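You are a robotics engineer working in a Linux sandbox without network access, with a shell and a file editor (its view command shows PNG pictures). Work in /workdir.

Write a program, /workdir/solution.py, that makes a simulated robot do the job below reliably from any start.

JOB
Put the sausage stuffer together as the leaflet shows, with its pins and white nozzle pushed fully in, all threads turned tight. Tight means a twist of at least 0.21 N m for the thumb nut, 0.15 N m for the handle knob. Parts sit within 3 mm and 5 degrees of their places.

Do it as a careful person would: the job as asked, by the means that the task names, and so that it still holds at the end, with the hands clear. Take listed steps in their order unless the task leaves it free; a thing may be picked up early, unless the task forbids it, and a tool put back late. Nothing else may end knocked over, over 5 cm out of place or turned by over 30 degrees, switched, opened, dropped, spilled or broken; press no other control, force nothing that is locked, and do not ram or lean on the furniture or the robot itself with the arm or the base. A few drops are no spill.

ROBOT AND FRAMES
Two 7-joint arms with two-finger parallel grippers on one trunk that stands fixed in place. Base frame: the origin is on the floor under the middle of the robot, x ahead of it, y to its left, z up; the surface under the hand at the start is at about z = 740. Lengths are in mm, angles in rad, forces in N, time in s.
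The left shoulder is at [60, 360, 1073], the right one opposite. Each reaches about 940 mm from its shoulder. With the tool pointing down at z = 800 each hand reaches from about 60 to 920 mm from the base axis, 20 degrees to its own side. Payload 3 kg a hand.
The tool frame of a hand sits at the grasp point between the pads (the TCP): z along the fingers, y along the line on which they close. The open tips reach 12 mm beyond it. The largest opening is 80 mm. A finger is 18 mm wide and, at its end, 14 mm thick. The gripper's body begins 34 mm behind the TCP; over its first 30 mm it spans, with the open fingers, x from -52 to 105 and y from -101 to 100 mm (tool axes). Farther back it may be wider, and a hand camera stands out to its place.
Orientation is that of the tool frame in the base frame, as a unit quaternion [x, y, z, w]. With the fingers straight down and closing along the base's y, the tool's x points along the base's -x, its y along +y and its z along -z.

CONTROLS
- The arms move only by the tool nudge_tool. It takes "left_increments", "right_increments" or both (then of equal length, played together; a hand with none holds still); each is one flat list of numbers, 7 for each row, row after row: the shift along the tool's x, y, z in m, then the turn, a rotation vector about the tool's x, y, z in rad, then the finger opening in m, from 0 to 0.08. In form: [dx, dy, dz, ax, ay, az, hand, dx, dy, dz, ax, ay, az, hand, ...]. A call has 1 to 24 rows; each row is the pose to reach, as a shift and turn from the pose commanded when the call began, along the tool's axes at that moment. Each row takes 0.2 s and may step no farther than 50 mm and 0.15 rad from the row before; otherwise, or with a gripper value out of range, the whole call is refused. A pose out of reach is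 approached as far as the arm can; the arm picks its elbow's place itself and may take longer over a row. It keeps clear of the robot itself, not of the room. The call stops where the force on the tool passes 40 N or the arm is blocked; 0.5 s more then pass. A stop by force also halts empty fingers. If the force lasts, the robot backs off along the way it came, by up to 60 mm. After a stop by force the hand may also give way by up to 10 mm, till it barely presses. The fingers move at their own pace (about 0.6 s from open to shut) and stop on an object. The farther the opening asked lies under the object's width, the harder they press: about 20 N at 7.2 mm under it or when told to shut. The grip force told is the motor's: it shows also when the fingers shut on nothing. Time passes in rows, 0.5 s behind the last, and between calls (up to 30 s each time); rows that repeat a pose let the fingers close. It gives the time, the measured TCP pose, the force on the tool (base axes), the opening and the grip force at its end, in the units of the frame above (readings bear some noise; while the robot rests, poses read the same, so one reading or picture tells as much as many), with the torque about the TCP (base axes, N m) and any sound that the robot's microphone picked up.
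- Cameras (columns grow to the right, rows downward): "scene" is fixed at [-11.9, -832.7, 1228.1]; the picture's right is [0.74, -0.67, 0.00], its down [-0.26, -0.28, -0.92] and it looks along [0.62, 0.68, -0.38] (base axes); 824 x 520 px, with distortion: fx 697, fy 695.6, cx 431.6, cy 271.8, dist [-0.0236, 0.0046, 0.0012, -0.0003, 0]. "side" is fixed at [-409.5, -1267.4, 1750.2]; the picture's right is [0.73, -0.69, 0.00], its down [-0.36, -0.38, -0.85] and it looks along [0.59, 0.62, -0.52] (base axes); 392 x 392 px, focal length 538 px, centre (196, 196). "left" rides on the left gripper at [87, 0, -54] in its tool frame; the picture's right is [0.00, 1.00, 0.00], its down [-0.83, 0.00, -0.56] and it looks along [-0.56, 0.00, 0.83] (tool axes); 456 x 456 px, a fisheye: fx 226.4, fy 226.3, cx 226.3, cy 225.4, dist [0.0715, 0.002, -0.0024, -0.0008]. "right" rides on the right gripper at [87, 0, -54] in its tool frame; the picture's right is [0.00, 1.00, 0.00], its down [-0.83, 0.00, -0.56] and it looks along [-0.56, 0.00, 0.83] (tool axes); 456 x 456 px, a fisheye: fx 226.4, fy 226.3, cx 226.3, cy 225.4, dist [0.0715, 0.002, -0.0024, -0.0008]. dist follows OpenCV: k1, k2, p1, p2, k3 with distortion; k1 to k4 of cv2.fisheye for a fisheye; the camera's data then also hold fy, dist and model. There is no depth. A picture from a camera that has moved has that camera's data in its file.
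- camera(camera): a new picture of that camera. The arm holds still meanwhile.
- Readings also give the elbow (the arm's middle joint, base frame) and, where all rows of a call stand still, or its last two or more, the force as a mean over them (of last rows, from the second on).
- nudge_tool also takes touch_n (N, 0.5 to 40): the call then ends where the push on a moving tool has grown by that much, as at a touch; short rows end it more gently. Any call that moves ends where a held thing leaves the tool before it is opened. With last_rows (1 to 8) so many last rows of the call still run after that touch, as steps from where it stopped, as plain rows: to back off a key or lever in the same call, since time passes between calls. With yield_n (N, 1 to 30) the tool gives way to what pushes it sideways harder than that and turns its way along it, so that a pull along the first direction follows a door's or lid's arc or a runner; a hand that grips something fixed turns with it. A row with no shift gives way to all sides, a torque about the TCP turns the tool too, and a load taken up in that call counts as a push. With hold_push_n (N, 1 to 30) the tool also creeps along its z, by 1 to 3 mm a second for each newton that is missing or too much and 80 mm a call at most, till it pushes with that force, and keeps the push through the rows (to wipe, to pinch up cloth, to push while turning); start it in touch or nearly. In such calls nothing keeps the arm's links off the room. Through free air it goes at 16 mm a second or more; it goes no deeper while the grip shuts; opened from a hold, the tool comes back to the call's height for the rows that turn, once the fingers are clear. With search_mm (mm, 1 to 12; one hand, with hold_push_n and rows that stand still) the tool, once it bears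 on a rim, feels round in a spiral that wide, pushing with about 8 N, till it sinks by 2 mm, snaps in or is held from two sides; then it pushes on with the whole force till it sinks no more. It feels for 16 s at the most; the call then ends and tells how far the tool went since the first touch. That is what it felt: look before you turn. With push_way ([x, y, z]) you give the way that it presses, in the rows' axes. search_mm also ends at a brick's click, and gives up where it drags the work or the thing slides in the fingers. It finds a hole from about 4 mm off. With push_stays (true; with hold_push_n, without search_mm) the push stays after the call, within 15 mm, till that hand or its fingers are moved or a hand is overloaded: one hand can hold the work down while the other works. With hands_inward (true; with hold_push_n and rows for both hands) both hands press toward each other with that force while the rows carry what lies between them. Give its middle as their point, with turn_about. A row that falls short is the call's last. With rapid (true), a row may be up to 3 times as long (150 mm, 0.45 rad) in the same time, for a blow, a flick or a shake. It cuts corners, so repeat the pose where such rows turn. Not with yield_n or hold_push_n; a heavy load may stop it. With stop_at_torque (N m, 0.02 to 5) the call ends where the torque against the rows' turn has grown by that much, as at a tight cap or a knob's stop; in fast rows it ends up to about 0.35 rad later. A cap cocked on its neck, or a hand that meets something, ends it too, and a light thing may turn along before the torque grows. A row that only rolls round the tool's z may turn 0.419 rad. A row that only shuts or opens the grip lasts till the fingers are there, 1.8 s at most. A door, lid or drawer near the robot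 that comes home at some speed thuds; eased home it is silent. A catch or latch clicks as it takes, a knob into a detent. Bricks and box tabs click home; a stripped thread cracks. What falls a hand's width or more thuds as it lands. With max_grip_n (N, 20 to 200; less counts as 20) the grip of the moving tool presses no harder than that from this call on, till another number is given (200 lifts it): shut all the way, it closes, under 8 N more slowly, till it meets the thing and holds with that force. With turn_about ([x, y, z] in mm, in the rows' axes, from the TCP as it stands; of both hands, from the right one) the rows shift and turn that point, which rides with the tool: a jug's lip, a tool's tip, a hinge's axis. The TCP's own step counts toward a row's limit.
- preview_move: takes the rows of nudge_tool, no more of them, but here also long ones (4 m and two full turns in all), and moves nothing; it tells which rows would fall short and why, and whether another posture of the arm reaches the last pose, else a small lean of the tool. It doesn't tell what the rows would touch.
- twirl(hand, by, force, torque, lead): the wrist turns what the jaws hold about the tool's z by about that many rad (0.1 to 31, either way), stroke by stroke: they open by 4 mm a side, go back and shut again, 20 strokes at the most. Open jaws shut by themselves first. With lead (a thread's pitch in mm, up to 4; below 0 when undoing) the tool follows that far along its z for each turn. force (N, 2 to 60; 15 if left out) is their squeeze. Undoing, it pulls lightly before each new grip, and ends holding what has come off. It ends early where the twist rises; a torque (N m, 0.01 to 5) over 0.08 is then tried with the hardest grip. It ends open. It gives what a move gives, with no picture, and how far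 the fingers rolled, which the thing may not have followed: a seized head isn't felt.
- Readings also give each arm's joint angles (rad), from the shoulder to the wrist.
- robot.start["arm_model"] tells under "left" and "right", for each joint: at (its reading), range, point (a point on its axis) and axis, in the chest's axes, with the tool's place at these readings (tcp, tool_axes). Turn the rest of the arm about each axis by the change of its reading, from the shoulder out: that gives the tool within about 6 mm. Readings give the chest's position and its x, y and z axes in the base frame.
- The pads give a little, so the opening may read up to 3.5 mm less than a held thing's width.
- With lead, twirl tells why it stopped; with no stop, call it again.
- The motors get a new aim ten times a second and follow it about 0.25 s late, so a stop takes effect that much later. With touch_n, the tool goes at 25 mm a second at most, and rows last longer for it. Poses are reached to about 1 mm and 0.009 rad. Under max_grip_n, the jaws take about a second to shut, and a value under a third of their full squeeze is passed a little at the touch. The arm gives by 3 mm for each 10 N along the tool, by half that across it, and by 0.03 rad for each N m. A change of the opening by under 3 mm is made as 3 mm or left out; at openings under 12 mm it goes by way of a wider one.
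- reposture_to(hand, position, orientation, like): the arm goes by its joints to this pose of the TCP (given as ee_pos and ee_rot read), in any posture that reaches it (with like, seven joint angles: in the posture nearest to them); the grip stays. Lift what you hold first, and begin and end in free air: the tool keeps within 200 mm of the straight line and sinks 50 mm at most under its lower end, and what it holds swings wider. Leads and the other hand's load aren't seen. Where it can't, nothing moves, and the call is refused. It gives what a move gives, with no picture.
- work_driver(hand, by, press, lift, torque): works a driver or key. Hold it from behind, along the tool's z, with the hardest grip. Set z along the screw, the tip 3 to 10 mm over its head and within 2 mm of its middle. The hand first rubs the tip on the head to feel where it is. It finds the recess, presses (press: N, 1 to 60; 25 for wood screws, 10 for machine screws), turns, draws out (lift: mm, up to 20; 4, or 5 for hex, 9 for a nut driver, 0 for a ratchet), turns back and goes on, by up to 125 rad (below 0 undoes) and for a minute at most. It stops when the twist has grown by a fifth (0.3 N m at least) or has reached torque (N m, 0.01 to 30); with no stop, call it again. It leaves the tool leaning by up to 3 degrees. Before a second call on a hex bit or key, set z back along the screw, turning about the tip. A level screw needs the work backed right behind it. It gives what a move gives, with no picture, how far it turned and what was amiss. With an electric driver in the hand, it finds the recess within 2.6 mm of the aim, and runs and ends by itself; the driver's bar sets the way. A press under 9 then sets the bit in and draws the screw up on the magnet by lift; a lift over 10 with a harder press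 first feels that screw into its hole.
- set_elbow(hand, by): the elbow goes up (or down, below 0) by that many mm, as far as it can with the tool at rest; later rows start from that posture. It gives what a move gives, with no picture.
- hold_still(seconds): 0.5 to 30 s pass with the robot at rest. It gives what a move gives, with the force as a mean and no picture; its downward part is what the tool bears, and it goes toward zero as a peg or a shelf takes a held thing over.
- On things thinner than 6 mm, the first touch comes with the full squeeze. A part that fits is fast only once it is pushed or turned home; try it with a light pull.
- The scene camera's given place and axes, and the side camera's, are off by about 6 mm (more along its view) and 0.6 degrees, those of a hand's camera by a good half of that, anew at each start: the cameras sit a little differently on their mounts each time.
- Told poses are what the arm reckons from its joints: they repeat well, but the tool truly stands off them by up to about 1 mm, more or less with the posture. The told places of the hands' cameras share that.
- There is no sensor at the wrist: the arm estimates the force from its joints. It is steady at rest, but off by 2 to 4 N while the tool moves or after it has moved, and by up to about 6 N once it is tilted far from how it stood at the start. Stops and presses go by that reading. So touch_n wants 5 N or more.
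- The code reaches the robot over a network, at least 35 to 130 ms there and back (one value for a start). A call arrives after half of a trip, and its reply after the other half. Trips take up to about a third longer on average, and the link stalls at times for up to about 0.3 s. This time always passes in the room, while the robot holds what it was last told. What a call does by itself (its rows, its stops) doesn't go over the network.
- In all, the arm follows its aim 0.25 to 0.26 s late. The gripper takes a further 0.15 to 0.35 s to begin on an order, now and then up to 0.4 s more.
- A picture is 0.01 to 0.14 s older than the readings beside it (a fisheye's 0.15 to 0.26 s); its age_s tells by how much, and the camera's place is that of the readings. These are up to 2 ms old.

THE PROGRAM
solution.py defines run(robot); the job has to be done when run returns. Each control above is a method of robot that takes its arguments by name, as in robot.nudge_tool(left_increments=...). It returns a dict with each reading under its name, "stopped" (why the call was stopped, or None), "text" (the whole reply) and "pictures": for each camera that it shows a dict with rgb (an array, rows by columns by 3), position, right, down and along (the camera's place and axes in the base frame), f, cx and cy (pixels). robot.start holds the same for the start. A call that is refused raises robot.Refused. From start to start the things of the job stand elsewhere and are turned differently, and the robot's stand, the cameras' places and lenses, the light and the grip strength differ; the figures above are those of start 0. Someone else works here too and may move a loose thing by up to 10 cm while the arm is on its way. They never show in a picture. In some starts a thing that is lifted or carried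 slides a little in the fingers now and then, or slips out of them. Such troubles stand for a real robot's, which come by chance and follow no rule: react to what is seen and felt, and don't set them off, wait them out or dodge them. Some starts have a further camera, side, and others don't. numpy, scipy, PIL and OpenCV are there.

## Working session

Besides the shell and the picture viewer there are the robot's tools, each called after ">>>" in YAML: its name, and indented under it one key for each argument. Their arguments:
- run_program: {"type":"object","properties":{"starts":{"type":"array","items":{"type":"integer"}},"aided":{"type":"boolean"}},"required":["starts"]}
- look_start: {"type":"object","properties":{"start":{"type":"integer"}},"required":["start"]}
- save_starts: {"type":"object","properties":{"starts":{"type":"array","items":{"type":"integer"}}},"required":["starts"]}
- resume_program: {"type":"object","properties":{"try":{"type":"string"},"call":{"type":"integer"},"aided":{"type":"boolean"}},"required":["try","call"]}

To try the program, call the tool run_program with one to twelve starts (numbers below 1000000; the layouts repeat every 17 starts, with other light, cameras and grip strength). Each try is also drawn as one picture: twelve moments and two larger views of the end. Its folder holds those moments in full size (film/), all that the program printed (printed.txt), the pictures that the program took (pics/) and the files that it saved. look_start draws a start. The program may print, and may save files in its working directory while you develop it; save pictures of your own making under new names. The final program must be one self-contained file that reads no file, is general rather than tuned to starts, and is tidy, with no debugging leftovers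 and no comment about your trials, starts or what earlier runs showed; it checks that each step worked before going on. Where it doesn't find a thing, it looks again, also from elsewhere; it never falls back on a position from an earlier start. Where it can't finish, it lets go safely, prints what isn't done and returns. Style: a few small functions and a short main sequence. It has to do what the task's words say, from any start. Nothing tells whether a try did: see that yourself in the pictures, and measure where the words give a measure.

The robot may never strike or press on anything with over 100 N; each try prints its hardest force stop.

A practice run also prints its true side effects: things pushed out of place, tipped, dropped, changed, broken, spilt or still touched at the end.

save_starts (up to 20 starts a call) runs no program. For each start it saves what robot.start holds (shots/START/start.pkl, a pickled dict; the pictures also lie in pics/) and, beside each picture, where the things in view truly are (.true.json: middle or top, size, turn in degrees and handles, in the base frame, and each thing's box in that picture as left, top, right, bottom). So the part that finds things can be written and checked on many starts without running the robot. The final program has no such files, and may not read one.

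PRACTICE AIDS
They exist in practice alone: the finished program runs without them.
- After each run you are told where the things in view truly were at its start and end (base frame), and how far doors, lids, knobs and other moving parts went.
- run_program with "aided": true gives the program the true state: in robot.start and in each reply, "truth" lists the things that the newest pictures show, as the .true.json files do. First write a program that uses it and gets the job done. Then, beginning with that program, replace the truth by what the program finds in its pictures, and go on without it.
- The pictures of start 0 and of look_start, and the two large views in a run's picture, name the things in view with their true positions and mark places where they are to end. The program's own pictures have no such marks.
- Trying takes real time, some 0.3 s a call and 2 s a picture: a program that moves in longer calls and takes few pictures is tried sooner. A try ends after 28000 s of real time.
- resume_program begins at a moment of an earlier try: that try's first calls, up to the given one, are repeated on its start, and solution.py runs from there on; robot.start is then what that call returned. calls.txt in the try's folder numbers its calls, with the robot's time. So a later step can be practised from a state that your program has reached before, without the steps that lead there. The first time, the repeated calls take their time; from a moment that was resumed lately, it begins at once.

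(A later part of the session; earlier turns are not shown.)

```bash
cd /workdir && cat src/h_work.py
```

```text
# ---------------------------------------------------------------- handling the parts

TWIST_DOUBT = 0.18  # N m by which the reading of a twist may be too high
PECKS = [(0, 0), (0, 0), *(pose(yaw=yaw)[:2, 0] * radius for radius in (0.9, 1.8) for yaw in (0, 180, 90, 270, 45, 225, 135, 315))]


def grasp(bench, hold, part, way):
    """Closes the fingers on a part, coming against the way. Returns False if the closer look calls for another plan."""
    arm, grip = hold.arm, hold.grip
    bench.turn_to(arm, grip.opening)
    bench.doubtful.add(part)
    part.put(hold.place, part.on)
    goal = hold.tool
    for from_above in (True, False):
        locate(bench, bench.look_from_above(arm, goal, 150) if from_above else bench.look_from(arm, lifting(goal, way)[-1]), part, from_above)
        goal = part.pose @ grip.tool
        if min(bench.room(arm, T, grip.opening, [part]) for T in lifting(goal, way)) < 0 or arm.strain(goal) > 1.03:
            return False
    arm.move(shifted(goal, 30 * way))
    if arm.feel(goal, way, 8) > 3:
        raise Trouble("the fingers came down on something at the " + part.kind)
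    arm.jaws(0)
    if abs(arm.width - grip.width) > 4:
        raise Trouble("the fingers missed the " + part.kind)
    return True


def take(bench, hold, part):
    """Picks a part up, unless the closer look calls for another plan."""
    arm, tool = hold.arm, hold.grip.tool
    if grasp(bench, hold, part, UP):
        part.gripped = pose((inv(arm.pose) @ part.pose @ tool)[:3, 3] * [1, 0, 1]) @ inv(tool)
        part.place, part.on = part.gripped, arm
        arm.move(shifted(arm.pose, 50 * UP), step=12)
    return part.on is arm


def haul_along(bench, hold, move):
    arm = hold.arm
    if grasp(bench, hold, move.part, -hold.tool[:3, 2]):
        off = (arm.pose - hold.tool)[:3, 3] * [1, 1, 0]
        arm.move(*(shifted(T, off) for T in move.path[1:]), step=8)
        move.part.put(shifted(move.place, off))
        arm.jaws(hold.grip.opening)
        arm.move(arm.pose @ pose(-50 * UP))
        survey(bench)


def put_down(bench, hold, part, lay_as_usual):
    arm, lean = hold.arm, inv(hold.place @ hold.grip.tool) @ hold.tool

    def hovering(height):
        return shifted(hold.place, height * UP) @ inv(part.place) @ lean

    view = bench.look_from(arm, hovering(50))
    locate_held(bench, view, part)
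    check_neighbours(bench, view)
    arm.move(hovering(20))
    if arm.feel(hovering(-2), UP, 6) > 12:
        raise Trouble("the %s came down on something" % part.kind)
    part.put(hold.place)
    arm.jaws(hold.grip.opening)
    arm.move(shifted(arm.pose, 50 * UP))
    if lay_as_usual:
        bench.doubtful.discard(part)
    elif not examine(bench, part):
        raise Trouble("the %s is no longer where it was" % part.kind)


def host_of(bench, seat):
    hosts = [t for t in bench.all(seat.host) if t.on is bench.base]
    return {t: PLAY for t in sorted(hosts, key=lambda t: norm((t.place - seat.place)[:2, 3]))[:1]}


def seat_frame(bench, seat):
    """The base's pose, corrected by how far the seat's host is off."""
    offs = [untwist(host.place @ inv(host.ideal)) * [1, 1, 0, 0, 0, 1] for host in host_of(bench, seat)]
    return bench.base.pose @ twist(sum(offs, np.zeros(6)))


def tool_for(bench, part, seat, left, aside=(0, 0)):
    """The pose of the hand that leaves the part so far from home."""
    return seat_frame(bench, seat) @ part.ideal @ pose((*aside, left)) @ inv(part.place)


def measure(bench, view, part, seat, reaches=CLOSING_IN[2:]):
    locate_held(bench, view, part)
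    locate_stuffer(bench, view, host_of(bench, seat), reaches)


def line_up(bench, part, seat):
    """Brings the part before its seat, with looks that show both. What goes over the rod hides it, unless held aside."""
    arm = part.on
    view = bench.look_from_above(arm, tool_for(bench, part, seat, seat.stroke + 12), 60)
    measure(bench, view, part, seat, CLOSING_IN)
    if seat.host == "plunger":
        sides = [tool_for(bench, part, seat, seat.stroke + 20) @ pose((0, y, 0)) for y in (-55, 55)]
        measure(bench, bench.look_from(arm, min(sides, key=lambda T: discomfort(bench, arm, [T], 0))), part, seat, CLOSING_IN)
    for left in (12, 5):
        home = tool_for(bench, part, seat, seat.short)
        if bench.room(arm, home, 0, [part]) < -2 or arm.strain(home) > 1.05 or is_askew(view, part, bench.things):
            raise Trouble("the %s has slid too far in the fingers" % part.kind)
        view = bench.look_from(arm, tool_for(bench, part, seat, seat.stroke + left))
        measure(bench, view, part, seat)


def push_in(bench, part, seat):
    """Slides the part into its seat. Where it sticks: another look, and tries round about; only few with a pin, which they turn in the fingers."""
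    arm, left, way = part.on, seat.stroke + 2, (bench.base.pose @ seat.place)[:3, 2]
    for count, aside in enumerate(PECKS[:2] + PECKS[12:14] if part.kind == "pin" else PECKS):
        arm.settle(tool_for(bench, part, seat, left + 3, aside), 0.25)
        left = seat.short - 3 + arm.feel(tool_for(bench, part, seat, seat.short - 3, aside), way)
        if left > seat.short + seat.slack and count % 2 == 0:
            measure(bench, bench.look(arm), part, seat)
            left = (inv(bench.base.pose @ part.ideal) @ part.pose)[2, 3]
        if left <= seat.short + seat.slack:
            return True
        arm.move(shifted(arm.pose, 3 * way))
    return False


def install(bench, hold, part, seat):
    arm, part.ideal, way = hold.arm, inv(bench.base.pose) @ hold.place, hold.place[:3, 2]
    line_up(bench, part, seat)
    legs = [seat._replace(short=33), seat._replace(host=None, stroke=28)] if seat.kind == "bar" else [seat]
    if not all(push_in(bench, part, leg) for leg in legs):
        arm.move(tool_for(bench, part, seat, seat.stroke + 10), step=10)
        raise Trouble("the %s does not go in" % part.kind)
    place = inv(bench.base.pose) @ part.pose
    if seat.torque:
        arm.move(arm.pose @ pose(UP * PITCH / 6, 60))
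    part.place, part.on = part.ideal @ pose((inv(part.ideal) @ place)[:3, 3]), bench.base
    arm.jaws(hold.grip.opening)
    arm.move(shifted(arm.pose, 35 * way if seat.kind == "pin" else 45 * UP))
    if misplacement(bench, bench.look(arm), part)[2] > seat.short + seat.slack + 1:
        raise Trouble("the %s is not in its place" % part.kind)


def push_home(bench, seat):
    """Grips a pin or the nozzle again and pushes it in, till it is seen to go no farther."""
    part, hold = bench.seated(seat), push_hold(bench, seat)
    if not hold:
        raise bench.stuck("no hand gets at the " + seat.kind)
    arm, planned, before = hold.arm, inv(bench.base.pose) @ hold.tool, np.inf
    bench.turn_to(arm, hold.grip.opening)
    for rise in (0, 0, 0, 1, -1, 2, 0):
        way = (bench.base.pose @ seat.place)[:3, 2]
        misplacement(bench, bench.look_from(arm, shifted(bench.base.pose @ planned, 10 * way + 40 * UP)), part)
        left = (inv(seat_frame(bench, seat) @ part.ideal) @ part.pose)[2, 3]
        if before - 1 < left < 4:
            return
        before, left = left, max(left, 0)
        goal = shifted(seat_frame(bench, seat) @ planned, left * way)
        arm.move(shifted(goal, 25 * UP))
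        if arm.feel(goal, UP, 8) > 3:
            raise Trouble("the fingers came down on something at the " + part.kind)
        arm.jaws(0)
        part.place = part.ideal @ pose(UP * max(arm.feel(shifted(goal, rise * UP - (left + 5) * way), way, 10) - 6, 0))
        arm.move(shifted(arm.pose, -2 * way))
        arm.jaws(hold.grip.opening)
        arm.move(shifted(arm.pose, 25 * UP))
    raise Trouble("the %s does not go home" % seat.kind)


def press_home(bench, hold, seat):
    """Pushes a pin with the closed fingers, since the screwing may have let it creep out."""
    arm, way = hold.arm, -hold.place[:3, 2]
    bench.turn_to(arm, 0)
    locate_stuffer(bench, bench.look_from(arm, shifted(hold.tool, -25 * way + 30 * UP)), {})
    goal = bench.base.pose @ seat.place @ inv(hold.place) @ hold.tool
    arm.move(shifted(goal, -25 * way))
    left = arm.feel(shifted(goal, 6 * way), -way, 10) - 6
    arm.move(shifted(goal, -25 * way), shifted(goal, -25 * way + 30 * UP))
    if left > 6:
        raise Trouble("the %s does not go home" % seat.kind)


def holds_twist(arm, start, sweep, torque):
    """Grips again where the twirl stopped and turns on in small steps. Tells whether the twist came up to the torque,
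    or the part stayed behind and forced the jaws apart, twice."""
    angle = (heading((inv(start) @ arm.pose)[:, 0]) + 10) % 45 - 10
    arm.move(start @ pose(yaw=angle))
    arm.jaws(0)
    snug, proofs = arm.width, 0
    for angle in np.arange(angle + 5, sweep + 12, 5):
        arm.move(start @ pose(yaw=angle))
        snug, proofs = min(snug, arm.width), proofs + (arm.twist > torque or arm.width > snug + 0.5)
        if proofs == 2:
            break
    arm.jaws(40)
    return proofs == 2


def bear_and_turn(arm, start, sweep):
    """Half a turn in strokes that bear down, so that the plunger's foot holds against the drag of the thread."""
    turned = [start @ pose(yaw=yaw) for yaw in np.arange(0, sweep + 1, 22.5)]
    gripping = [start, *(shifted(T, -4 * UP) for T in turned), turned[-1]]
    for _ in range(180 // sweep):
        arm.check(arm.nudge([start, *gripping, *reversed(turned)], [40] + [0] * len(gripping) + [40] * len(turned)))


def tighten(bench, seat):
    """Screws a nut or the knob down, stroke by stroke, and proves that it is tight."""
    part, plan = bench.seated(seat), strokes(bench, seat)
    if not plan:
        raise bench.stuck("no hand gets at the " + seat.kind)
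    arm, planned = plan.arm, inv(bench.base.pose)
    bench.turn_to(arm, 44)
    view = bench.look_from(arm, shifted(plan.tool, 45 * UP))
    locate_stuffer(bench, view, host_of(bench, seat))
    start = seat_frame(bench, seat) @ planned @ plan.tool
    if plan.steady:
        steady(bench, view, plan.steady[0], seat_frame(bench, seat), planned @ plan.steady[1])
        bench.travel(arm, shifted(start, 45 * UP))
    arm.feel(start, UP, 8)
    idle = []
    for _ in range(14 * 360 // (plan.sweep + 180 * bool(plan.steady))):
        idle.append(arm.twist)
        reply = arm.read(bench.robot.twirl(hand=arm.side, by=np.radians(plan.sweep), force=60, torque=seat.torque, lead=PITCH))
        arm.opening = 40
        if "twist" in (reply["stopped"] or "") and holds_twist(arm, start, plan.sweep, np.mean(idle) + seat.torque + TWIST_DOUBT):
            break
        arm.move(start)
        if plan.steady:
            bear_and_turn(arm, start, plan.sweep)
    else:
        raise Trouble("the %s does not get tight" % seat.kind)
    arm.move(shifted(arm.pose, 45 * UP))
    if plan.steady:
        plan.steady[0].jaws(44)
        plan.steady[0].move(plan.steady[0].pose @ pose(-45 * UP))
    part.place = part.ideal
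    if misplacement(bench, bench.look(arm), part)[2] > 3:
        raise Trouble("the %s is tight before it is down" % seat.kind)
    if plan.steady:
        let_go(bench)


def steady(bench, view, arm, frame, tool):
    """Takes hold of the handle and sets it along the bar, so that the knob can be tightened against it."""
    handle, = bench.all("handle")
    before = handle.place
    try_places(handle, [before @ pose(yaw=yaw) for yaw in range(-90, 90, 3)], [view], bench.things, 2)
    poses = [frame @ pose(yaw=yaw) @ tool for yaw in np.linspace(heading((inv(before) @ handle.place)[:, 0]), 0, 5)]
    bench.turn_to(arm, 44)
    bench.travel(arm, poses[0] @ pose(-45 * UP))
    if arm.feel(poses[0], -poses[0][:3, 2], 8) > 4:
        raise Trouble("the fingers did not get round the handle")
    arm.jaws(0)
    arm.move(*poses[1:])
    handle.place = before


def shove(bench, move):
    """Drags a thing over the table, before the closed fingers or between them."""
    arm, thing, planned, way = move.arm, move.thing, inv(move.thing.pose), unit(move.shift)
    bench.turn_to(arm, 50)
    locate(bench, bench.look_from_above(arm, move.tool, 150), thing, True)
    goal = shifted(move.tool, (thing.pose @ planned @ move.tool - move.tool)[:3, 3] * [1, 1, 0])
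    arm.jaws(move.opening)
    bench.travel(arm, shifted(goal, 50 * UP))
    if arm.feel(goal, UP, 8) > 4:
        raise Trouble("the fingers came down on something at the " + thing.kind)
    arm.jaws(0)
    arm.follow(*(shifted(goal, 3 * UP + reach * way) for reach in (20, norm(move.shift) + move.slack)), step=5)
    thing.put(shifted(thing.pose, max((arm.pose - goal)[:3, 3] @ way - move.slack, 0) * way))
    arm.jaws(move.opening)
    arm.move(shifted(arm.pose, -5 * way))
    arm.move(shifted(arm.pose, 50 * UP))
    survey(bench)


def set_aside(bench, part):
    """Puts a held part down on the table, or at worst on whatever is under it."""
    arm = part.on
    held = Hold(0, arm, Grip(inv(part.place), arm.width), None, None)
    move = transfer(bench, part, [arm.pose[:3, 3]], held) or transfer(bench, part, [], held)
    if move:
        return put_down(bench, move.put, part, False)
    arm.feel(shifted(arm.pose, (TABLE - arm.pose[2, 3]) * UP), UP)
    part.put(part.pose)


def let_go(bench):
    """Puts down what a hand still holds, and parks the arms."""
    for arm in bench.arms:
        for part in bench.load(arm):
            arm.jaws(0)
            if arm.width > 5 or shows([bench.look(arm)], part, bench.things):
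                set_aside(bench, part)
            else:
                part.put(shifted(part.pose, -1000 * UP))
        if arm.opening == 0 and arm.width > 2:
            arm.jaws(min(arm.width + 15, 80))
        if arm.pose[1, 3] > SHELF[0] - 100 and arm.pose[2, 3] > TABLE + 200:
            arm.move(tool_pose((550, 300, arm.pose[2, 3])))
        if arm.pose[2, 3] < TABLE + 300:
            arm.follow(arm.pose @ pose(-40 * UP), step=20)
    for arm in sorted(bench.arms, key=lambda arm: -arm.pose[2, 3]):
        if not attempt(bench.park, arm):
            arm.move(shifted(arm.pose, max(TABLE + 380 - arm.pose[2, 3], 0) * UP), step=15)
            arm.unwind()
```

```bash
cd /workdir && cat src/b_arm.py src/i_main.py && cat devtail.py
```

```text
# ---------------------------------------------------------------- arms

DOWN = pose(pitch=180)
HOMES = {"left": (680, 330, 1250), "right": (560, -570, 1100)}
SHELF = np.array([540, 1300])  # y and z from which on the shelf on the left wall may be met
POSTURES = {"left": [0.35, 0, -0.35, 2.1, 0, 1, 0], "right": [0, 0, 0, 2.1, 0, 1, 0]}  # the left elbow leans away from the shelf


def tool_pose(at, yaw=0.0, tilt=0.0):
    """The fingers point down and by the tilt towards the yaw; the camera rides behind them."""
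    return pose(at, yaw, -tilt) @ DOWN


def upright(T):
    """The same pose without its tilt."""
    lean = unit(np.cross(-UP, T[:3, 2])) * np.arccos(np.clip(-T[2, 2], -1, 1))
    return tool_pose(T[:3, 3], heading(-(twist([0, 0, 0, *-lean]) @ T)[:3, 0]))


class Arm:
    def __init__(self, robot, side):
        self.robot, self.side, self.sign = robot, side, 1 if side == "left" else -1
        self.shoulder = np.add(robot.start["chest position"], robot.start["arm_model"][side]["point"][0])
        self.home, self.opening = tool_pose(HOMES[side]), 80.0
        self.mount, self.wood = np.zeros(6), None  # how its camera sits, and the tint of the table in that camera
        self.mishaps = []  # poses that were planned for a move that failed
        self.read(robot.start)

    def read(self, reply):
        self.reply = reply
        self.pose = twist([*reply[self.side + "_ee_pos"], *Rotation.from_quat(reply[self.side + "_ee_rot"]).as_rotvec()])
        self.width, self.twist = reply[self.side + "_gripper_width"], -self.pose[:3, 2] @ reply[self.side + "_moment"]
        return reply

    def nudge(self, poses, openings=None, **options):
        """One call through these poses. Returns why it stopped, if it did."""
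        rows = []
        for T, opening in zip(poses, openings or [self.opening] * len(poses)):
            step = untwist(inv(self.pose) @ T)
            rows += [*step[:3] / 1000, *step[3:], opening / 1000]
            self.opening = opening
        return self.read(self.robot.nudge_tool(**{self.side + "_increments": [float(v) for v in rows]}, **options))["stopped"]

    def joints(self, T):
        """About where the wrist and the elbow are at this pose, and how far the hand is rolled from mid-range."""
        flange = T[:3, 3] - 207 * T[:3, 2]
        out = across(flange - self.shoulder, T[:3, 2])
        wrist = flange - 88 * out
        line = wrist - self.shoulder
        along = (327 ** 2 - 393 ** 2 + line @ line) / (2 * norm(line))
        above = across(-T[:3, 2], unit(line)) * np.sqrt(max(327 ** 2 - along ** 2, 0))
        roll = wrap(heading([-out @ T[:3, 0], -out @ T[:3, 1]]) + 45 * self.sign)
        return wrist, self.shoulder + along * unit(line) + above, roll

    def forearm(self, T):
        """Points along the middle of the forearm, and along its bulge to the left."""
        wrist, elbow, _ = self.joints(T)
        middle = wrist + np.outer(np.linspace(0, 1, 9), elbow - wrist)
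        return np.vstack([middle, middle[:4] + 55 * unit(np.cross(wrist - self.shoulder, T[:3, 2]))])

    def gap(self, T, other, P):
        """How far this arm at pose T stays from the other one at pose P."""
        hand, mine, theirs = hand_model(44), self.forearm(T), other.forearm(P)
        return min(hand.gap(hand, inv(T) @ P, 30), norm(mine[:, None] - theirs, axis=2).min() - 130,
                   hand.distance(np.vstack([apply(inv(T), theirs), apply(inv(P), mine)])).min() - 65)

    def strain(self, T):
        """0 at ease; from 1 on the pose is out of reach."""
        wrist, elbow, roll = self.joints(T)
        stretch, to_shelf = norm(wrist - self.shoulder), min(norm(np.maximum(SHELF - wrist[1:], 0)), SHELF[0] + 15 - elbow[1])
        return max((stretch - 600) / 111, (400 - stretch) / 110, (abs(roll) - 110) / 40, (-self.sign * T[1, 3] - 200) / 100,
                   (175 - to_shelf) / 35, 0)

    def effort(self, T, leeway):
        strain, mishaps = self.strain(T), sum(norm((T - P) * [60, 60, 60, 1]) < 30 for P in self.mishaps)
        return 6 * strain ** 2 + (self.joints(T)[2] / 300) ** 2 + 10 * mishaps if strain < 1 + leeway else np.inf

    def within_reach(self, T):
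        """The pose, drawn towards the shoulder if it is too far off."""
        while norm(self.joints(T)[0] - self.shoulder) > 705 and norm(T[:2, 3] - self.shoulder[:2]) > 300:
            T = shifted(T, 10 * unit((self.shoulder - T[:3, 3]) * [1, 1, 0]))
        return T

    def line(self, start, end, step=40.0):
        """Poses from start to end, the hand rolling the way that its joint allows."""
        ends = []
        for T in (start, end):
            lean, yaw = untwist(T @ inv(upright(T)))[3:], heading(-upright(T)[:3, 0])
            middle = heading(T[:3, 3] - self.shoulder) - 45 * self.sign + self.joints(T)[2]
            ends.append(np.r_[T[:3, 3], lean, np.radians(middle + wrap(yaw - middle))])
        change = ends[1] - ends[0]
        n = max(int(np.ceil(max(norm(change[:3]) / step, norm(change[3:]) / 0.125) - 1e-6)), 1)
        return [twist(v[:6]) @ twist([0, 0, 0, 0, 0, v[6]]) @ DOWN for v in ends[0] + np.outer(np.arange(1, n + 1) / n, change)]

    def follow(self, *waypoints, step=40.0, **options):
        """Goes through the waypoints. Returns why it stopped, if it did."""
        poses = [T for a, b in zip((self.pose, *waypoints), waypoints) for T in self.line(a, b, step)]
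        for first in range(0, len(poses), 20):
            stretch = self.line(self.pose, poses[first], 48) + poses[first + 1:first + 20]
            stopped = self.nudge(stretch, **options)
            miss = untwist(inv(self.pose) @ stretch[-1])
            if stopped or norm(miss[:3]) > 25 or norm(miss[3:]) > 0.12:
                return stopped or "it cannot get there"

    def move(self, *waypoints, step=25.0):
        """A move on which nothing should be met."""
        stopped = self.follow(*waypoints, step=step)
        if stopped and "blocked" in stopped:
            self.read(self.robot.set_elbow(hand=self.side, by=100))
        self.check(stopped)

    def check(self, stopped):
        if stopped:
            raise Trouble("the %s arm stopped: %s" % (self.side, stopped))

    def feel(self, goal, way, force=7):
        """Goes slowly till the goal or a touch. Returns how far the goal still is, against the way."""
        stopped = self.follow(goal, step=3.5, touch_n=force)
        self.check(stopped and "left the tool" in stopped and stopped)
        return (self.pose - goal)[:3, 3] @ way

    def settle(self, T, within=0.3):
        """Takes out what is left of the error after a move through free air."""
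        for _ in range(3):
            error = untwist(inv(self.pose) @ T)
            if norm(error[:3]) < within and norm(error[3:]) < within / 80:
                break
            self.move(T)

    def wound_up(self):
        """Whether the upper arm has drifted round, so that the elbow no longer keeps on top."""
        return abs(self.reply[self.side + "_joint angles"][2] - POSTURES[self.side][2]) > 0.55

    def unwind(self):
        """Goes home by the joints, into the usual posture."""
        self.read(self.robot.reposture_to(hand=self.side, position=self.home[:3, 3].tolist(), like=POSTURES[self.side],
                                          orientation=Rotation.from_matrix(self.home[:3, :3]).as_quat().tolist()))

    def jaws(self, opening):
        self.nudge([self.pose] * 3, [opening] * 3)


# ---------------------------------------------------------------- the job

def carry_out(work, bench, plan, *arguments):
    """Where the work fails, later plans keep away from this one's pose if they can."""
    plan.arm.mishaps.append(plan.tool)
    result = work(bench, plan, *arguments)
    plan.arm.mishaps.pop()
    return result


def make(bench, move):
    if isinstance(move, Drag):
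        carry_out(shove, bench, move)
    elif isinstance(move, Haul):
        carry_out(haul_along, bench, move.pick, move)
    elif carry_out(take, bench, move.pick, move.part):
        if move.seat:
            carry_out(install, bench, move.put, move.part, move.seat)
        else:
            carry_out(put_down, bench, move.put, move.part, rest_of(move.part.kind, move.pick.place) == 0)


def fill(bench, seat):
    """Does one step of the leaflet, with whatever has to be moved for it first."""
    for _ in range(12):
        if bench.seated(seat):
            break
        make(bench, next_move(bench, seat))
    else:
        raise Trouble("no way to bring the %s to its place" % seat.kind)
    if seat.short > 5:
        (tighten if seat.torque else push_home)(bench, seat)
    bench.seated(seat).done = True
    bench.doubtful.discard(bench.seated(seat))


def assemble(bench):
    let_go(bench)
    survey(bench)
    for seat in bench.undone():
        fill(bench, seat)
    for seat in SEATS:
        hold = seat.kind == "pin" and poke(bench, seat)
        if hold:
            carry_out(press_home, bench, hold, seat)
        elif seat.kind == "white nozzle":
            push_home(bench, seat)
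    let_go(bench)


def attempt(work, *arguments):
    try:
        work(*arguments)
        return True
    except Exception as trouble:
        print("Setback:", trouble)
        return False


def run(robot):
    bench = Bench(robot)
    if any(attempt(assemble, bench) for _ in range(16)):
        print("The stuffer is put together.")
    else:
        attempt(let_go, bench)
        print("Not done:", ", ".join(seat.kind for seat in bench.undone()) or "the last push of the pins and the white nozzle")
# development wrapper: logs, overlays, resume
import pickle,time,traceback,os
exec(open('/workdir/layouts.py').read())
exec('def overlay'+open('/workdir/dev.py').read().split('def overlay')[1].split("exec(open")[0])
np.set_printoptions(precision=1,suppress=True,linewidth=250,floatmode='fixed')
LOG=open('log.txt','w'); ST={'n':0,'truth':[],'t0':time.time(),'clock':0}
def log(*a): print(ST['n'],*a,file=LOG,flush=True)
def xyz(T): return np.r_[T[:3,3],np.degrees(untwist(T)[3:])]
class Counting:
    def __init__(s,r): s.r=r; s.start=r.start; s.Refused=r.Refused
    def __getattr__(s,k):
        f=getattr(s.r,k)
        def g(**kw):
            ST['c']=ST.get('c',0)+1
            if ST['c']>globals().get('MAXCALLS',2000) or time.time()-ST.setdefault('t1',time.time())>globals().get('MAXT',6000): log('WATCHDOG'); raise SystemExit
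            r=f(**kw); ST['n']+=1; ST['clock']=r.get('clock',ST['clock'])
            if r.get('left_elbow') is not None and r['left_elbow'][1]>ST.get('el',400): ST['el']=r['left_elbow'][1]+10; log('   ELBOW',r['left_elbow'],r['left_ee_pos'])
            if r.get('truth'): ST['truth']=r['truth']; ST['all']=ST.get('all',[])+(r['truth'] if k=='camera' else [])
            L=[l for l in r['text'].split('\n') if l and not any(l.startswith(p) for p in('left_','right_','chest','clock','truth'))]
            t=' | '.join(L)
            if k=='twirl':
                if r['stopped']: log('   twirl',r['stopped'][:90])
            elif (r.get('stopped') and 'as much as was asked' not in t) or any(w in t for w in('sound','heard','short','reach','thud')): log('   !!',k,t[:260])
            return r
        return g
def true_err(t,TR=None):
    c=apply(t.pose,t.model.middle); o=[u for u in TR or ST['truth'] if NAMES.get(u['name'])==t.kind]
    if not o: return ''
    u=min(o,key=lambda u:norm(c-u['centre'])); return 'true-est %s yaw %s tilt %s'%(np.round(u['centre']-c),u['yaw'],u['tilt'])
def snap(b,v,show,name): cv2.imwrite(f"o{ST['n']:04d}_{name.replace(' ','_')}.jpg",overlay(v,show,b.things,size=640,full=True))
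def q(b,V,t): a=agreement(V,t,b.things); return 'agr %.2f/%d col %.2f'%(*a,colouring(V,t,b.things)[0])
def wrap_(name,after=None,before=None):
    f=globals()[name]
    def g(*a,**k):
        x=before(*a,**k) if before else None; r=None
        try: r=f(*a,**k); return r
        finally:
            if after:
                try: after(x,r,*a,**k)
                except Exception as e: log('   (log error)',name,repr(e))
    globals()[name]=g
def _nm(x,m,b,seat):
    if isinstance(m,Drag): log('PLAN drag',m.thing.kind,m.arm.side,m.shift[:2],'cost %.0f'%m.cost)
    elif isinstance(m,Haul): log('PLAN haul',m.part.kind,m.pick.arm.side,'from',m.part.pose[:2,3].round(),'hd %.0f'%heading(m.part.pose[:,2]),'to',m.place[:2,3].round(),'up %.1f'%m.place[2,2],'tilts',[round(np.degrees(np.arccos(-T[2,2]))) for T in (m.path[0],m.path[-1])],'cost %.0f'%m.cost)
    elif m: log('PLAN',m.part.kind,'SEAT' if m.seat else 'to %s'%m.put.place[:2,3].round(),m.pick.arm.side,'from',m.part.pose[:2,3].round(),'grip',(GRIPS[m.part.kind]+SPARE_GRIPS.get(m.part.kind,[])).index(m.pick.grip),'cost %.0f'%m.cost,'t %.0f/%.0f'%(ST['clock'],time.time()-ST['t0']))
wrap_('next_move',_nm)
wrap_('locate',lambda p,r,b,v,t,hi:(log('  locate',t.kind,xyz(inv(p)@t.pose)[[0,1,2,5]],q(b,[v],t),true_err(t)),snap(b,v,[u for u in b.things if u.rides(t)],'loc'+t.kind)),lambda b,v,t,hi:(save(b,v,'l'),t.pose)[1])
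wrap_('locate_held',lambda p,r,b,v,t:(log('  held'+(' SLID %s'%xyz(t.gripped@inv(p)) if t.gripped is not p else ''),xyz(t.place@inv(t.gripped)),q(b,[v],t),true_err(t)),snap(b,v,[t],'held'+t.kind)),lambda b,v,t:(setattr(t,'place',t.gripped),save(b,v,'h'),t.gripped)[2])
def _ls(p,r,b,v,loose,*a):
    G=[t for t in b.things if t.rides(b.base)]; s,c=np.array([agreement([v],t,b.things) for t in G]).T
    log('  stuffer',xyz(inv(p)@b.base.pose)[[0,1,2,5]],'agr %.2f/%d'%(s@c/max(c.sum(),1),c.sum()),*['%s %s %s'%(t.kind,xyz(inv(t.ideal)@t.place),q(b,[v],t)) for t in loose])
    snap(b,v,G+b.load(v.arm),'stuffer')
wrap_('locate_stuffer',_ls,lambda b,*a:b.base.pose)
def rel_truth(b,kinds):
    B=[u for u in ST['truth'] if u['name']=='stuffer base']
    if not B: return
    P=pose((*B[0]['centre'][:2],740),B[0]['yaw'])@pose((0,4,0))
    log('  TRUE',*['%s %s y%d t%d z%s;'%(NAMES[u['name']],apply(inv(P),u['centre']),wrap(u['yaw']-B[0]['yaw']),u['tilt'],u['foot_top_z'][0]-740) for u in ST['truth'] if NAMES.get(u['name']) in kinds and norm(apply(inv(P),u['centre'])[:2])<135])
wrap_('misplacement',lambda x,r,b,v,t:rel_truth(b,{t.kind,'barrel'} if t.kind in('white nozzle','plunger') else {t.kind}),lambda b,v,t:save(b,v,'m'))
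def _survey(x,r,b):
    log('SURVEY done t %.0f/%.0f'%(ST['clock'],time.time()-ST['t0']),*[np.r_[a.mount[:3],np.degrees(a.mount[3:])] for a in b.arms])
    pickle.dump([dict(side=v.arm.side,tool=v.tool,opening=v.opening,pic=v.lens,tag='survey') for v in ST['tour']],open(f"views{ST['n']}.pkl",'wb')); save(b)
def _tour(x,r,b,d): ST['tour']=ST['tour']+r
wrap_('tour',_tour)
wrap_('survey',_survey,lambda b:ST.update(tour=[],all=[]))
wrap_('search',lambda p,r,b,t,V,lost,th:(not r or len(V)>8 or b.edge) and log('  search',t.kind,r,t.pose[:3,3],'up %.2f'%t.pose[2,2],q(b,V,t),true_err(t,ST['all'])))
def _ex(p,r,b,t):
    log('  examine',t.kind,r,'at',apply(t.pose,t.model.middle),'tip %.0f'%np.degrees(np.arccos(np.clip(t.pose[2,2],-1,1))),ST.pop('fill',''),q(b,ST['iv'],t),true_err(t))
    pickle.dump([dict(side=v.arm.side,tool=v.tool,opening=v.opening,pic=v.lens,truth=ST['truth']) for v in ST['iv']],open(f"iv{ST['n']}.pkl",'wb')); save(b,None,'e')
wrap_('examine',_ex)
wrap_('is_on_its_seat',lambda x,r,b,t:log('  on seat',t.kind,r,xyz(inv(t.ideal)@t.place),q(b,ST['iv'],t),true_err(t)))
wrap_('steady',lambda x,r,b,v,*a:log('  steady'))
wrap_('match',lambda p,r,*a:ST.update(fill='fill %.2f'%r))
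_insp=inspect
def inspect(b,t): ST['iv']=list(_insp(b,t)); return ST['iv']
wrap_('press_home',lambda x,r,b,h,s:(log('  pressed'),rel_truth(b,{'pin'})))
wrap_('take',lambda x,r,b,h,t:log('  take',r,'width',h.arm.width))
wrap_('holds_twist',lambda x,r,a,s,sw,tq:log('  twist',r,'need %.2f'%tq,ST['tq']),lambda *a:ST.update(tq=[]))
_mv=Arm.move
def mv(s,*a,**k): _mv(s,*a,**k); ST.get('tq',[]).append((round(float(s.twist),2),s.width))
Arm.move=mv
_feel=Arm.feel
def feel(s,goal,way,force=7):
    r=_feel(s,goal,way,force); log('  feel left %.1f'%r,'touch' if s.reply['stopped'] else 'free','F',np.array(s.reply[s.side+'_force'])); return r
Arm.feel=feel
_unw=Arm.unwind
def unw(s): log('  unwind',s.side); _unw(s)
Arm.unwind=unw
def save(b,v=None,name='s'):
    idx=lambda o: None if o is None else (o.side if isinstance(o,Arm) else b.things.index(o))
    pickle.dump(dict(**({'view':dict(side=v.arm.side,tool=v.tool,opening=v.opening,pic=v.lens),'truth':ST['truth']} if v else {'truth':ST.get('all',[])[-200:]}),doubtful=[idx(t) for t in b.doubtful],done=[t.done for t in b.things],n=ST['n'],k=ST.get('k',0),edge=b.edge,model=b.robot.start['arm_model'],things=[(t.kind,t.place,idx(t.on),t.ideal) for t in b.things],arms=[(a.mount,a.opening) for a in b.arms],wood=[a.wood for a in b.arms]),open(f"{name}{ST['n']}.pkl",'wb'))
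def restore(b,s):
    b.things=[Thing(k,p) for k,p,_,_ in s['things']]; b.edge=s['edge']
    for t,(_,_,o,i) in zip(b.things,s['things']): t.ideal=i; t.on=None if o is None else (b.things[o] if isinstance(o,int) else b.arms[o=='left'])
    for a,(m,o),w in zip(b.arms,s['arms'],s.get('wood') or pickle.load(open(os.path.dirname(RESUME)+'/wood.pkl','rb'))): a.mount,a.opening,a.wood=m,o,w
    for seat in SEATS[:s['k']]:
        if b.seated(seat): b.seated(seat).done=True
    b.doubtful={b.things[i] for i in s.get('doubtful',[])}
_fill=fill
def fill(b,seat):
    k=[s is seat for s in SEATS].index(True)
    ST['k']=k; log('STEP',k,seat.kind); save(b)
    if k>=globals().get('STOP',99): raise SystemExit
    _fill(b,seat)
_print=print
def print(*a,**k):
    _print(*a,**k)
    if 'file' not in k:
        import sys
        if sys.exc_info()[0] not in (None,Trouble): log(traceback.format_exc()[-700:])
        log('>>>',*a); ST['sb']=ST.get('sb',0)+1
        if ST['sb']>globals().get('MAXSB',4): raise SystemExit
_run=run
def run(robot):
    global let_go,survey
    R=Counting(robot)
    R.start.setdefault('arm_model',pickle.load(open('/workdir/shots/0/start.pkl','rb'))['arm_model'])
    if globals().get('RESUME'):
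        s=pickle.load(open(RESUME,'rb')); ST['n']=s['n']; ST['skip']=s['k']; R.start.setdefault('arm_model',s['model'])
        init=Bench.__init__
        def new(b,r): init(b,r); restore(b,s)
        Bench.__init__=new; lg,sv=let_go,survey
        def first(b): global let_go,survey; let_go,survey=lg,sv
        let_go,survey=(lambda b:None),first
    try: globals().get('experiment',_run)(R)
    except SystemExit: log('EXIT')
    except Exception: log(traceback.format_exc()); _print('CRASH',traceback.format_exc()[-300:])
    import resource; log('END t %.0f/%.0f cpu %.0f mem %d'%(ST['clock'],time.time()-ST['t0'],time.process_time(),resource.getrusage(0).ru_maxrss/1000))
```

```bash
cd /workdir && grep -n "STEP\|>>>" runs/070_start68/log.txt | head -40; awk '/STEP 10 bar/,/STEP 11/' runs/070_start68/log.txt | cut -c1-220 | head -90
```

```text
2:27 STEP 0 yellow nozzle
25:74 STEP 1 column
44:110 STEP 2 column
63:148 STEP 3 pin
109:244 STEP 4 pin
157:349 STEP 5 barrel
173:378 STEP 6 white nozzle
190:410 STEP 7 plunger
206:439 STEP 8 cover
224:471 STEP 9 bar
275:608 >>> Setback: the bar does not go in
282:671 STEP 9 bar
335:810 >>> Setback: the bar does not go in
342:872 STEP 9 bar
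362:910 STEP 10 nut
388:991 STEP 11 nut
419:1089 STEP 12 handle
437:1119 STEP 13 knob
493:1287 >>> The stuffer is put together.
```

```bash
cd /workdir && cat src/a_shapes.py | sed -n 1,306p
```

```text
"""Puts the sausage stuffer together in the order of its leaflet. Lengths in mm, angles in degrees."""
import collections
import copy
import functools
import itertools

import cv2
import numpy as np
from scipy.spatial.transform import Rotation

TABLE = 740.0
UP = np.array([0.0, 0.0, 1.0])


class Trouble(Exception):
    """A step did not work."""


# ---------------------------------------------------------------- frames and shapes

def pose(at=(0, 0, 0), yaw=0.0, pitch=0.0, roll=0.0):
    T = np.eye(4)
    T[:3, :3] = Rotation.from_euler("ZYX", [yaw, pitch, roll], degrees=True).as_matrix()
    T[:3, 3] = at
    return T


def twist(v):
    """The pose of a shift and a rotation vector in rad."""
    T = np.eye(4)
    T[:3, :3] = cv2.Rodrigues(np.array(v[3:], float))[0]
    T[:3, 3] = v[:3]
    return T


def untwist(T):
    return np.r_[T[:3, 3], Rotation.from_matrix(T[:3, :3]).as_rotvec()]


def shifted(T, by):
    return twist([*by, 0, 0, 0]) @ T


def apply(T, points):
    return np.asarray(points, float) @ T[:3, :3].T + T[:3, 3]


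def unit(v):
    return v / (np.linalg.norm(v, axis=-1, keepdims=True) + 1e-12)


def across(v, axis):
    """The direction of the part of v that is square to a unit axis."""
    return unit(v - (v @ axis) * axis)


def heading(v):
    return np.degrees(np.arctan2(v[1], v[0]))


def wrap(angle):
    return (angle + 180) % 360 - 180


inv, norm = np.linalg.inv, np.linalg.norm


class Box:
    """A block, its edges rounded by the bevel. One without thickness is just an outline; one that is not seen
    is only an obstacle."""

    def __init__(self, x, y, z, frame=np.eye(4), seen=True, paint=None, bevel=0.0):
        low, high = np.array([x, y, z], float).T
        self.frame, self.half = frame @ pose((low + high) / 2), np.abs(high - low) / 2
        self.seen, self.paint, self.bevel = seen, paint, bevel

    @functools.cache
    def frame_lines(self, step):
        """Points along the twelve edges, with the way along the edge and the way out of it."""
        rows = []
        for axis, s, t in itertools.product(np.flatnonzero(self.half), (-1, 1), (-1, 1)):
            n, along, out = int(2 * self.half[axis] / step + 1.4), np.eye(3)[axis], np.roll([0, s, t], axis)
            rows += [((out + k * along) * (self.half - self.bevel), along, out) for k in (2 * np.arange(n) + 1) / n - 1]
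        return np.array(rows).swapaxes(0, 1)

    def edges(self, eye, step):
        points, along, out = self.frame_lines(step)
        grazing = out if eye is None or not self.bevel else unit(np.cross(along, points - eye))
        is_rim = np.abs((np.sign(grazing) * out).sum(1)) == 2
        keep = is_rim | (self.bevel < 2.5)
        return (points + self.bevel * out * np.where(is_rim[:, None], np.abs(grazing), 0.7))[keep], along[keep]

    def span(self, eye, rays):
        """Where rays from the eye go in and come out."""
        core = self.half - 0.2 - 0.31 * self.bevel
        a, b = (-core - eye) / rays, (core - eye) / rays
        return np.minimum(a, b).max(1), np.maximum(a, b).min(1)

    def excess(self, points):
        return np.abs(points) - self.half


class Round:
    """A cylinder or a cone along z. One without height is just a circle."""

    def __init__(self, radius, z, at=(0, 0), frame=np.eye(4), seen=True, paint=None):
        self.radii = np.broadcast_to(np.array(radius, float), 2)
        self.frame, self.seen, self.paint = frame @ pose((*at, (z[0] + z[1]) / 2)), seen, paint
        self.half = np.array([self.radii.max(), self.radii.max(), (z[1] - z[0]) / 2])

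    def edges(self, eye, step):
        h, n = self.half[2], max(int(2 * np.pi * self.half[0] / step + 0.4), 12)
        c, s = np.cos(np.arange(n) * 2 * np.pi / n), np.sin(np.arange(n) * 2 * np.pi / n)
        ends = list(zip(self.radii, (-h, h)))[:2 if h else 1]
        points = [np.stack([r * c, r * s, np.full(n, z)], 1) for r, z in ends]
        tangents = [np.stack([-s, c, 0 * c], 1)] * len(ends)
        eye = np.array([0, 1e4, 0]) if eye is None else eye
        for side in (-1, 1) if h else ():
            radius = self.radii.mean() + np.diff(self.radii)[0] * eye[2] / (2 * h)
            a = np.arctan2(eye[1], eye[0]) + side * np.arccos(np.clip(radius / (np.hypot(*eye[:2]) + 1e-6), -1, 1))
            low, high = (np.array([r * np.cos(a), r * np.sin(a), z]) for r, z in ends)
            n = int(2 * h / step + 1.4)
            points.append(low + np.outer((np.arange(n) + 0.5) / n, high - low))
            tangents.append(np.tile(unit(high - low), (n, 1)))
        return np.vstack(points), np.vstack(tangents)

    def span(self, eye, rays):
        h, r, flat = self.half[2] - 0.2, self.radii.min() - 0.2, (rays[:, :2] ** 2).sum(1)
        a, b, middle = (-h - eye[2]) / rays[:, 2], (h - eye[2]) / rays[:, 2], -rays[:, :2] @ eye[:2] / flat
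        square = middle ** 2 - (eye[:2] @ eye[:2] - r * r) / flat
        root = np.sign(square) * np.sqrt(np.abs(square))
        return np.maximum(np.minimum(a, b), middle - root), np.minimum(np.maximum(a, b), middle + root)

    def excess(self, points):
        radius = np.interp(points[:, 2], [-self.half[2], self.half[2]], self.radii)
        return np.stack([np.hypot(points[:, 0], points[:, 1]) - radius, np.abs(points[:, 2]) - self.half[2]], 1)


class Model:
    """Shapes that are joined rigidly."""

    def __init__(self, *shapes):
        self.shapes, self.paints = shapes, list(dict.fromkeys(s.paint for s in shapes if s.paint))
        self.solids = [(inv(s.frame), s) for s in shapes if s.half.min() > 0]
        clouds = [apply(s.frame, s.edges(None, 7)[0]) for _, s in self.solids]
        self.cloud, self.splits = np.vstack(clouds), np.cumsum([len(cloud) for cloud in clouds])[:-1]
        self.middle, self.half = (self.cloud.min(0) + self.cloud.max(0)) / 2, np.ptp(self.cloud, axis=0) / 2
        self.radius = norm(self.cloud - self.middle, axis=1).max()

    def outline(self, eye, step):
        edges = [(s.frame, *s.edges((eye - s.frame[:3, 3]) @ s.frame[:3, :3], step)) for s in self.shapes if s.seen]
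        return np.vstack([apply(T, p) for T, p, _ in edges]), np.vstack([t @ T[:3, :3].T for T, _, t in edges])

    def hides(self, eye, points):
        hidden = np.zeros(len(points), bool)
        for T, shape in self.solids:
            near, far = shape.span(apply(T, eye), (points - eye) @ T[:3, :3].T + 1e-9)
            hidden |= (near < far) & (near < 1) & (far > 0)
        return hidden

    def distance(self, points):
        excesses = [shape.excess(apply(T, points)) for T, shape in self.solids]
        return np.min([norm(np.maximum(e, 0), axis=1) + np.minimum(e.max(1), 0) for e in excesses], 0)

    @functools.cache
    def painting(self, paint):
        """Points inside a paint, and points round it that are clear of the model."""
        painted = Model(*(s for s in self.shapes if s.paint == paint))
        points = painted.middle + (painted.half + 14) * np.random.default_rng(0).uniform(-1, 1, (30000, 3))
        depth = painted.distance(points)
        return points[depth < -0.5][:50], points[(depth < 14) & (self.distance(points) > 4)][:2000]

    def probes(self, T, paint):
        """The paint with those points at pose T, less the ones that lie over or under the model."""
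        inside, around = self.painting(paint)
        return paint, apply(T, inside), apply(T, around[~self.hides(1e5 * T[2, :3], around - 300 * T[2, :3])][:100])

    def gap(self, other, T, most):
        """How near another model, at pose T in this one's frame, comes; up to most."""
        if norm(apply(T, other.middle) - self.middle) < self.radius + other.radius + most:
            for model, points in ((self, apply(T, other.cloud)), (other, apply(inv(T), self.cloud))):
                points = points[(np.abs(points - model.middle) < model.half + most).all(1)]
                most = min(most, model.distance(points).min()) if len(points) else most
        return most


LYING = pose(roll=90)
LEANING = pose((0, -96, 0), roll=-28)


def base_shapes():
    yield from (Box((-125, 125), (-78, 70), (0, 16), paint="red", bevel=3), Round(48.9, (16, 24.2)), Round(45.85, (24.2, 24.2)),
                Round(3.2, (16, 45), (67.4, 50)))
    for side in (-1, 1):
        x = 88 * side
        yield from (Box((x - 16.8, x + 16.8), (-12.8, 12.8), (16, 56)), Box((x - 10.55, x + 10.55), (-7.55, 7.55), (56, 56)),
                    Box((15.4 * side, 21.2 * side), (-67, -55), (16, 44)))
        yield from (Round(3.5, (y, y), (x, 40.5), LYING) for y in (-12.8, 12.8))


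def nozzle_model(tip, paint):
    return Model(*(Round(r, z, paint=paint) for r, z in ((9.8, (0, 25)), (15.3, (25, 31)), ((11.2, tip), (31, 115)))))


MODELS = {
    "base": Model(*base_shapes()),
    "holder": Model(Box((-80, 80), (-62.5, 12.5), (0, 6), seen=False), Box((-80, 80), (12.5, 62.5), (0, 30), paint="wood"),
                    *(Box((x, x + 8), (-53, -12), (6, 26), seen=False) for x in (-50, 27))),
    "leaflet": Model(Box((-210, 210), (0, 2), (3, 300), LEANING), Box((-210, 210), (0, 2), (3, 150), LEANING, False, "paper"),
                     Box((-130, 130), (-60, 97), (0, 3), seen=False), Box((-130, 130), (0, 45), (0, 170), seen=False)),
    "yellow nozzle": nozzle_model(5.3, "yellow"),
    "white nozzle": nozzle_model(8.5, "white"),
    "column": Model(Box((-10, 10), (-7, 7), (0, 150), paint="steel"), Round(3.7, (150, 176))),
    "pin": Model(Box((-9, 9), (-8, 8), (4, 30), paint="blue", bevel=2), Round(2.9, (-29.2, 4), paint="steel")),
    "barrel": Model(Round(38, (100, 115), seen=False, paint="black"), Round(43, (0, 115), paint="metal"), Round(40.1, (115, 115)),
                    Round(14.5, (41, 72), (0, 24.5), LYING, paint="steel"), Round(10.8, (72, 72), (0, 24.5), LYING)),
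    "plunger": Model(Round(38.8, (0, 20), paint="white"), Round(7, (20, 190), paint="metal"), Round(3.8, (190, 219))),
    "cover": Model(Round(39, (0, 8), seen=False), Round(46, (8, 12), paint="green"), Round(15, (12, 28)), Round(7.7, (28, 28))),
    "bar": Model(Box((-106, 106), (-16, 16), (0, 12), paint="red"), Round(8.1, (12, 12)),
                 *(Round(4.8, (12, 12), (x, 0)) for x in (-88, 88))),
    "handle": Model(Box((-50, 50), (-13, 13), (0, 16), paint="brown", bevel=0.8), Round(5, (16, 16))),
    "nut": Model(Round(15.6, (8.5, 21.6), paint="black"), Round((9, 15), (3.5, 8.5), seen=False, paint="dark"), Round(9, (0, 3.5))),
    "knob": Model(Round(13.8, (8.5, 23.4), paint="orange"), Round((9, 13.5), (4, 8.5), seen=False), Round(9, (0, 4))),
}
# After what turn about its own axis a thing is the same again; those that are not named are round.
PERIODS = {"base": 360, "holder": 360, "leaflet": 360, "barrel": 360, "column": 180, "pin": 180, "bar": 180, "handle": 180}
LOOKALIKES = {"barrel": [pose(yaw=yaw) for yaw in range(0, 360, 4)], "pin": [pose(), pose((0, 0, 34), pitch=180)]}
ON_THE_TABLE = ["base", "leaflet", "holder", "cover", "plunger", "barrel", "bar", "pin", "pin", "knob", "handle", "nut", "nut"]
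HOLDER_LOAD = [("column", pose((-50, 37.5, 6))), ("column", pose((5, 37.5, 6))), ("yellow nozzle", pose((58, 37.5, 30))),
               ("white nozzle", pose((-59, -32.5, 29.5), 90) @ LYING)]
# The ways in which a part can lie, the usual one first: how far its axis is tipped, and its turn about that axis.
RESTS = {
    "yellow nozzle": [(0, 0), (96.8, 0)], "white nozzle": [(94.6, 0), (0, 0)], "column": [(0, 0), (90, 0), (90, 90)],
    "pin": [(90, 0), (180, 0)], "barrel": [(0, 0), (180, 0), (90, 65), (90, -65)], "plunger": [(0, 0), (100, 0)],
    "cover": [(0, 0), (180, 0), (153, 0)], "bar": [(0, 0), (90, 0)], "handle": [(0, 0), (90, 0)],
    "nut": [(0, 0), (51, 0), (90, 0), (180, 0)], "knob": [(0, 0), (90, 0), (180, 0)],
}


@functools.cache
def rests(kind):
    """These ways as poses on the table, with the thing's middle over the origin."""
    model, turns = MODELS[kind], [pose(roll=tip) @ pose(yaw=spin) for tip, spin in RESTS.get(kind, [(0, 0)])]
    return [shifted(T, [0, -apply(T, model.middle * UP)[1], -clearance(model, T)]) for T in turns]


def rest_of(kind, T):
    return int(np.argmin([abs(rest[2, 2] - T[2, 2]) for rest in rests(kind)]))


def clearance(model, T):
    return apply(T, model.cloud)[:, 2].min() - TABLE


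def gap_to(things, model, T, most):
    """How near a model at pose T comes to these things; up to most."""
    return min((t.model.gap(model, inv(t.pose) @ T, most) for t in things), default=most)


def turnings(kind, rest, step):
    """A rest in all its different turns on the table."""
    period = PERIODS.get(kind, 1) if abs(rest[2, 2]) > 0.99 else 360
    return [pose(yaw=yaw) @ rest for yaw in range(0, period, step)]


CAMERA = (87, 0, -54)


def gripper_shapes(opening):
    yield from (Box((-22, 22), (-101, 101), (-62, -34)), Box((-31, 31), (-103, 103), (-104, -62)))
    for side in (-1, 1):
        y = side * opening / 2
        yield from (Box((-9, 9), (y, y + 14 * side), (-8, 12)), Box((-11, 11), (y + 4 * side, y + 27 * side), (-34, -8)))


@functools.cache
def hand_model(opening):
    """The gripper with its back block, the wrist, the camera and the camera's stalk."""
    return Model(*gripper_shapes(opening), Box((-52, -22), (-17, 17), (-83, -45)), Round(50, (-260, -104)),
                 Box((-35, 35), (-95, 95), (-145, -104)), Box((-13, 13), (-13, 13), (-26, -2), pose(CAMERA, pitch=-34)),
                 Box((0, 66), (-6, 6), (-6, 6), pose((26, 0, -96), pitch=-25)))


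class Thing:
    """A part or an obstacle. Its place is given in the frame of what it sits on, or of the room. The ideal is the
    place on the base that it is meant to take; gripped is its place in the fingers when it was taken, or last slid.
    It is done once it is home, and tight."""

    def __init__(self, kind, place, on=None):
        self.kind, self.model, self.place, self.on = kind, MODELS.get(kind), place, on
        self.ideal, self.gripped, self.done = None, None, False

    @property
    def pose(self):
        return self.place if self.on is None else self.on.pose @ self.place

    def put(self, T, on=None):
        self.place, self.on, self.done = T if on is None else inv(on.pose) @ T, on, False

    def reduced(self, shapes):
        piece = copy.copy(self)
        piece.model = Model(*shapes)
        return piece

    def rides(self, other):
        return self is other or self.on is other or (isinstance(self.on, Thing) and self.on.rides(other))
```

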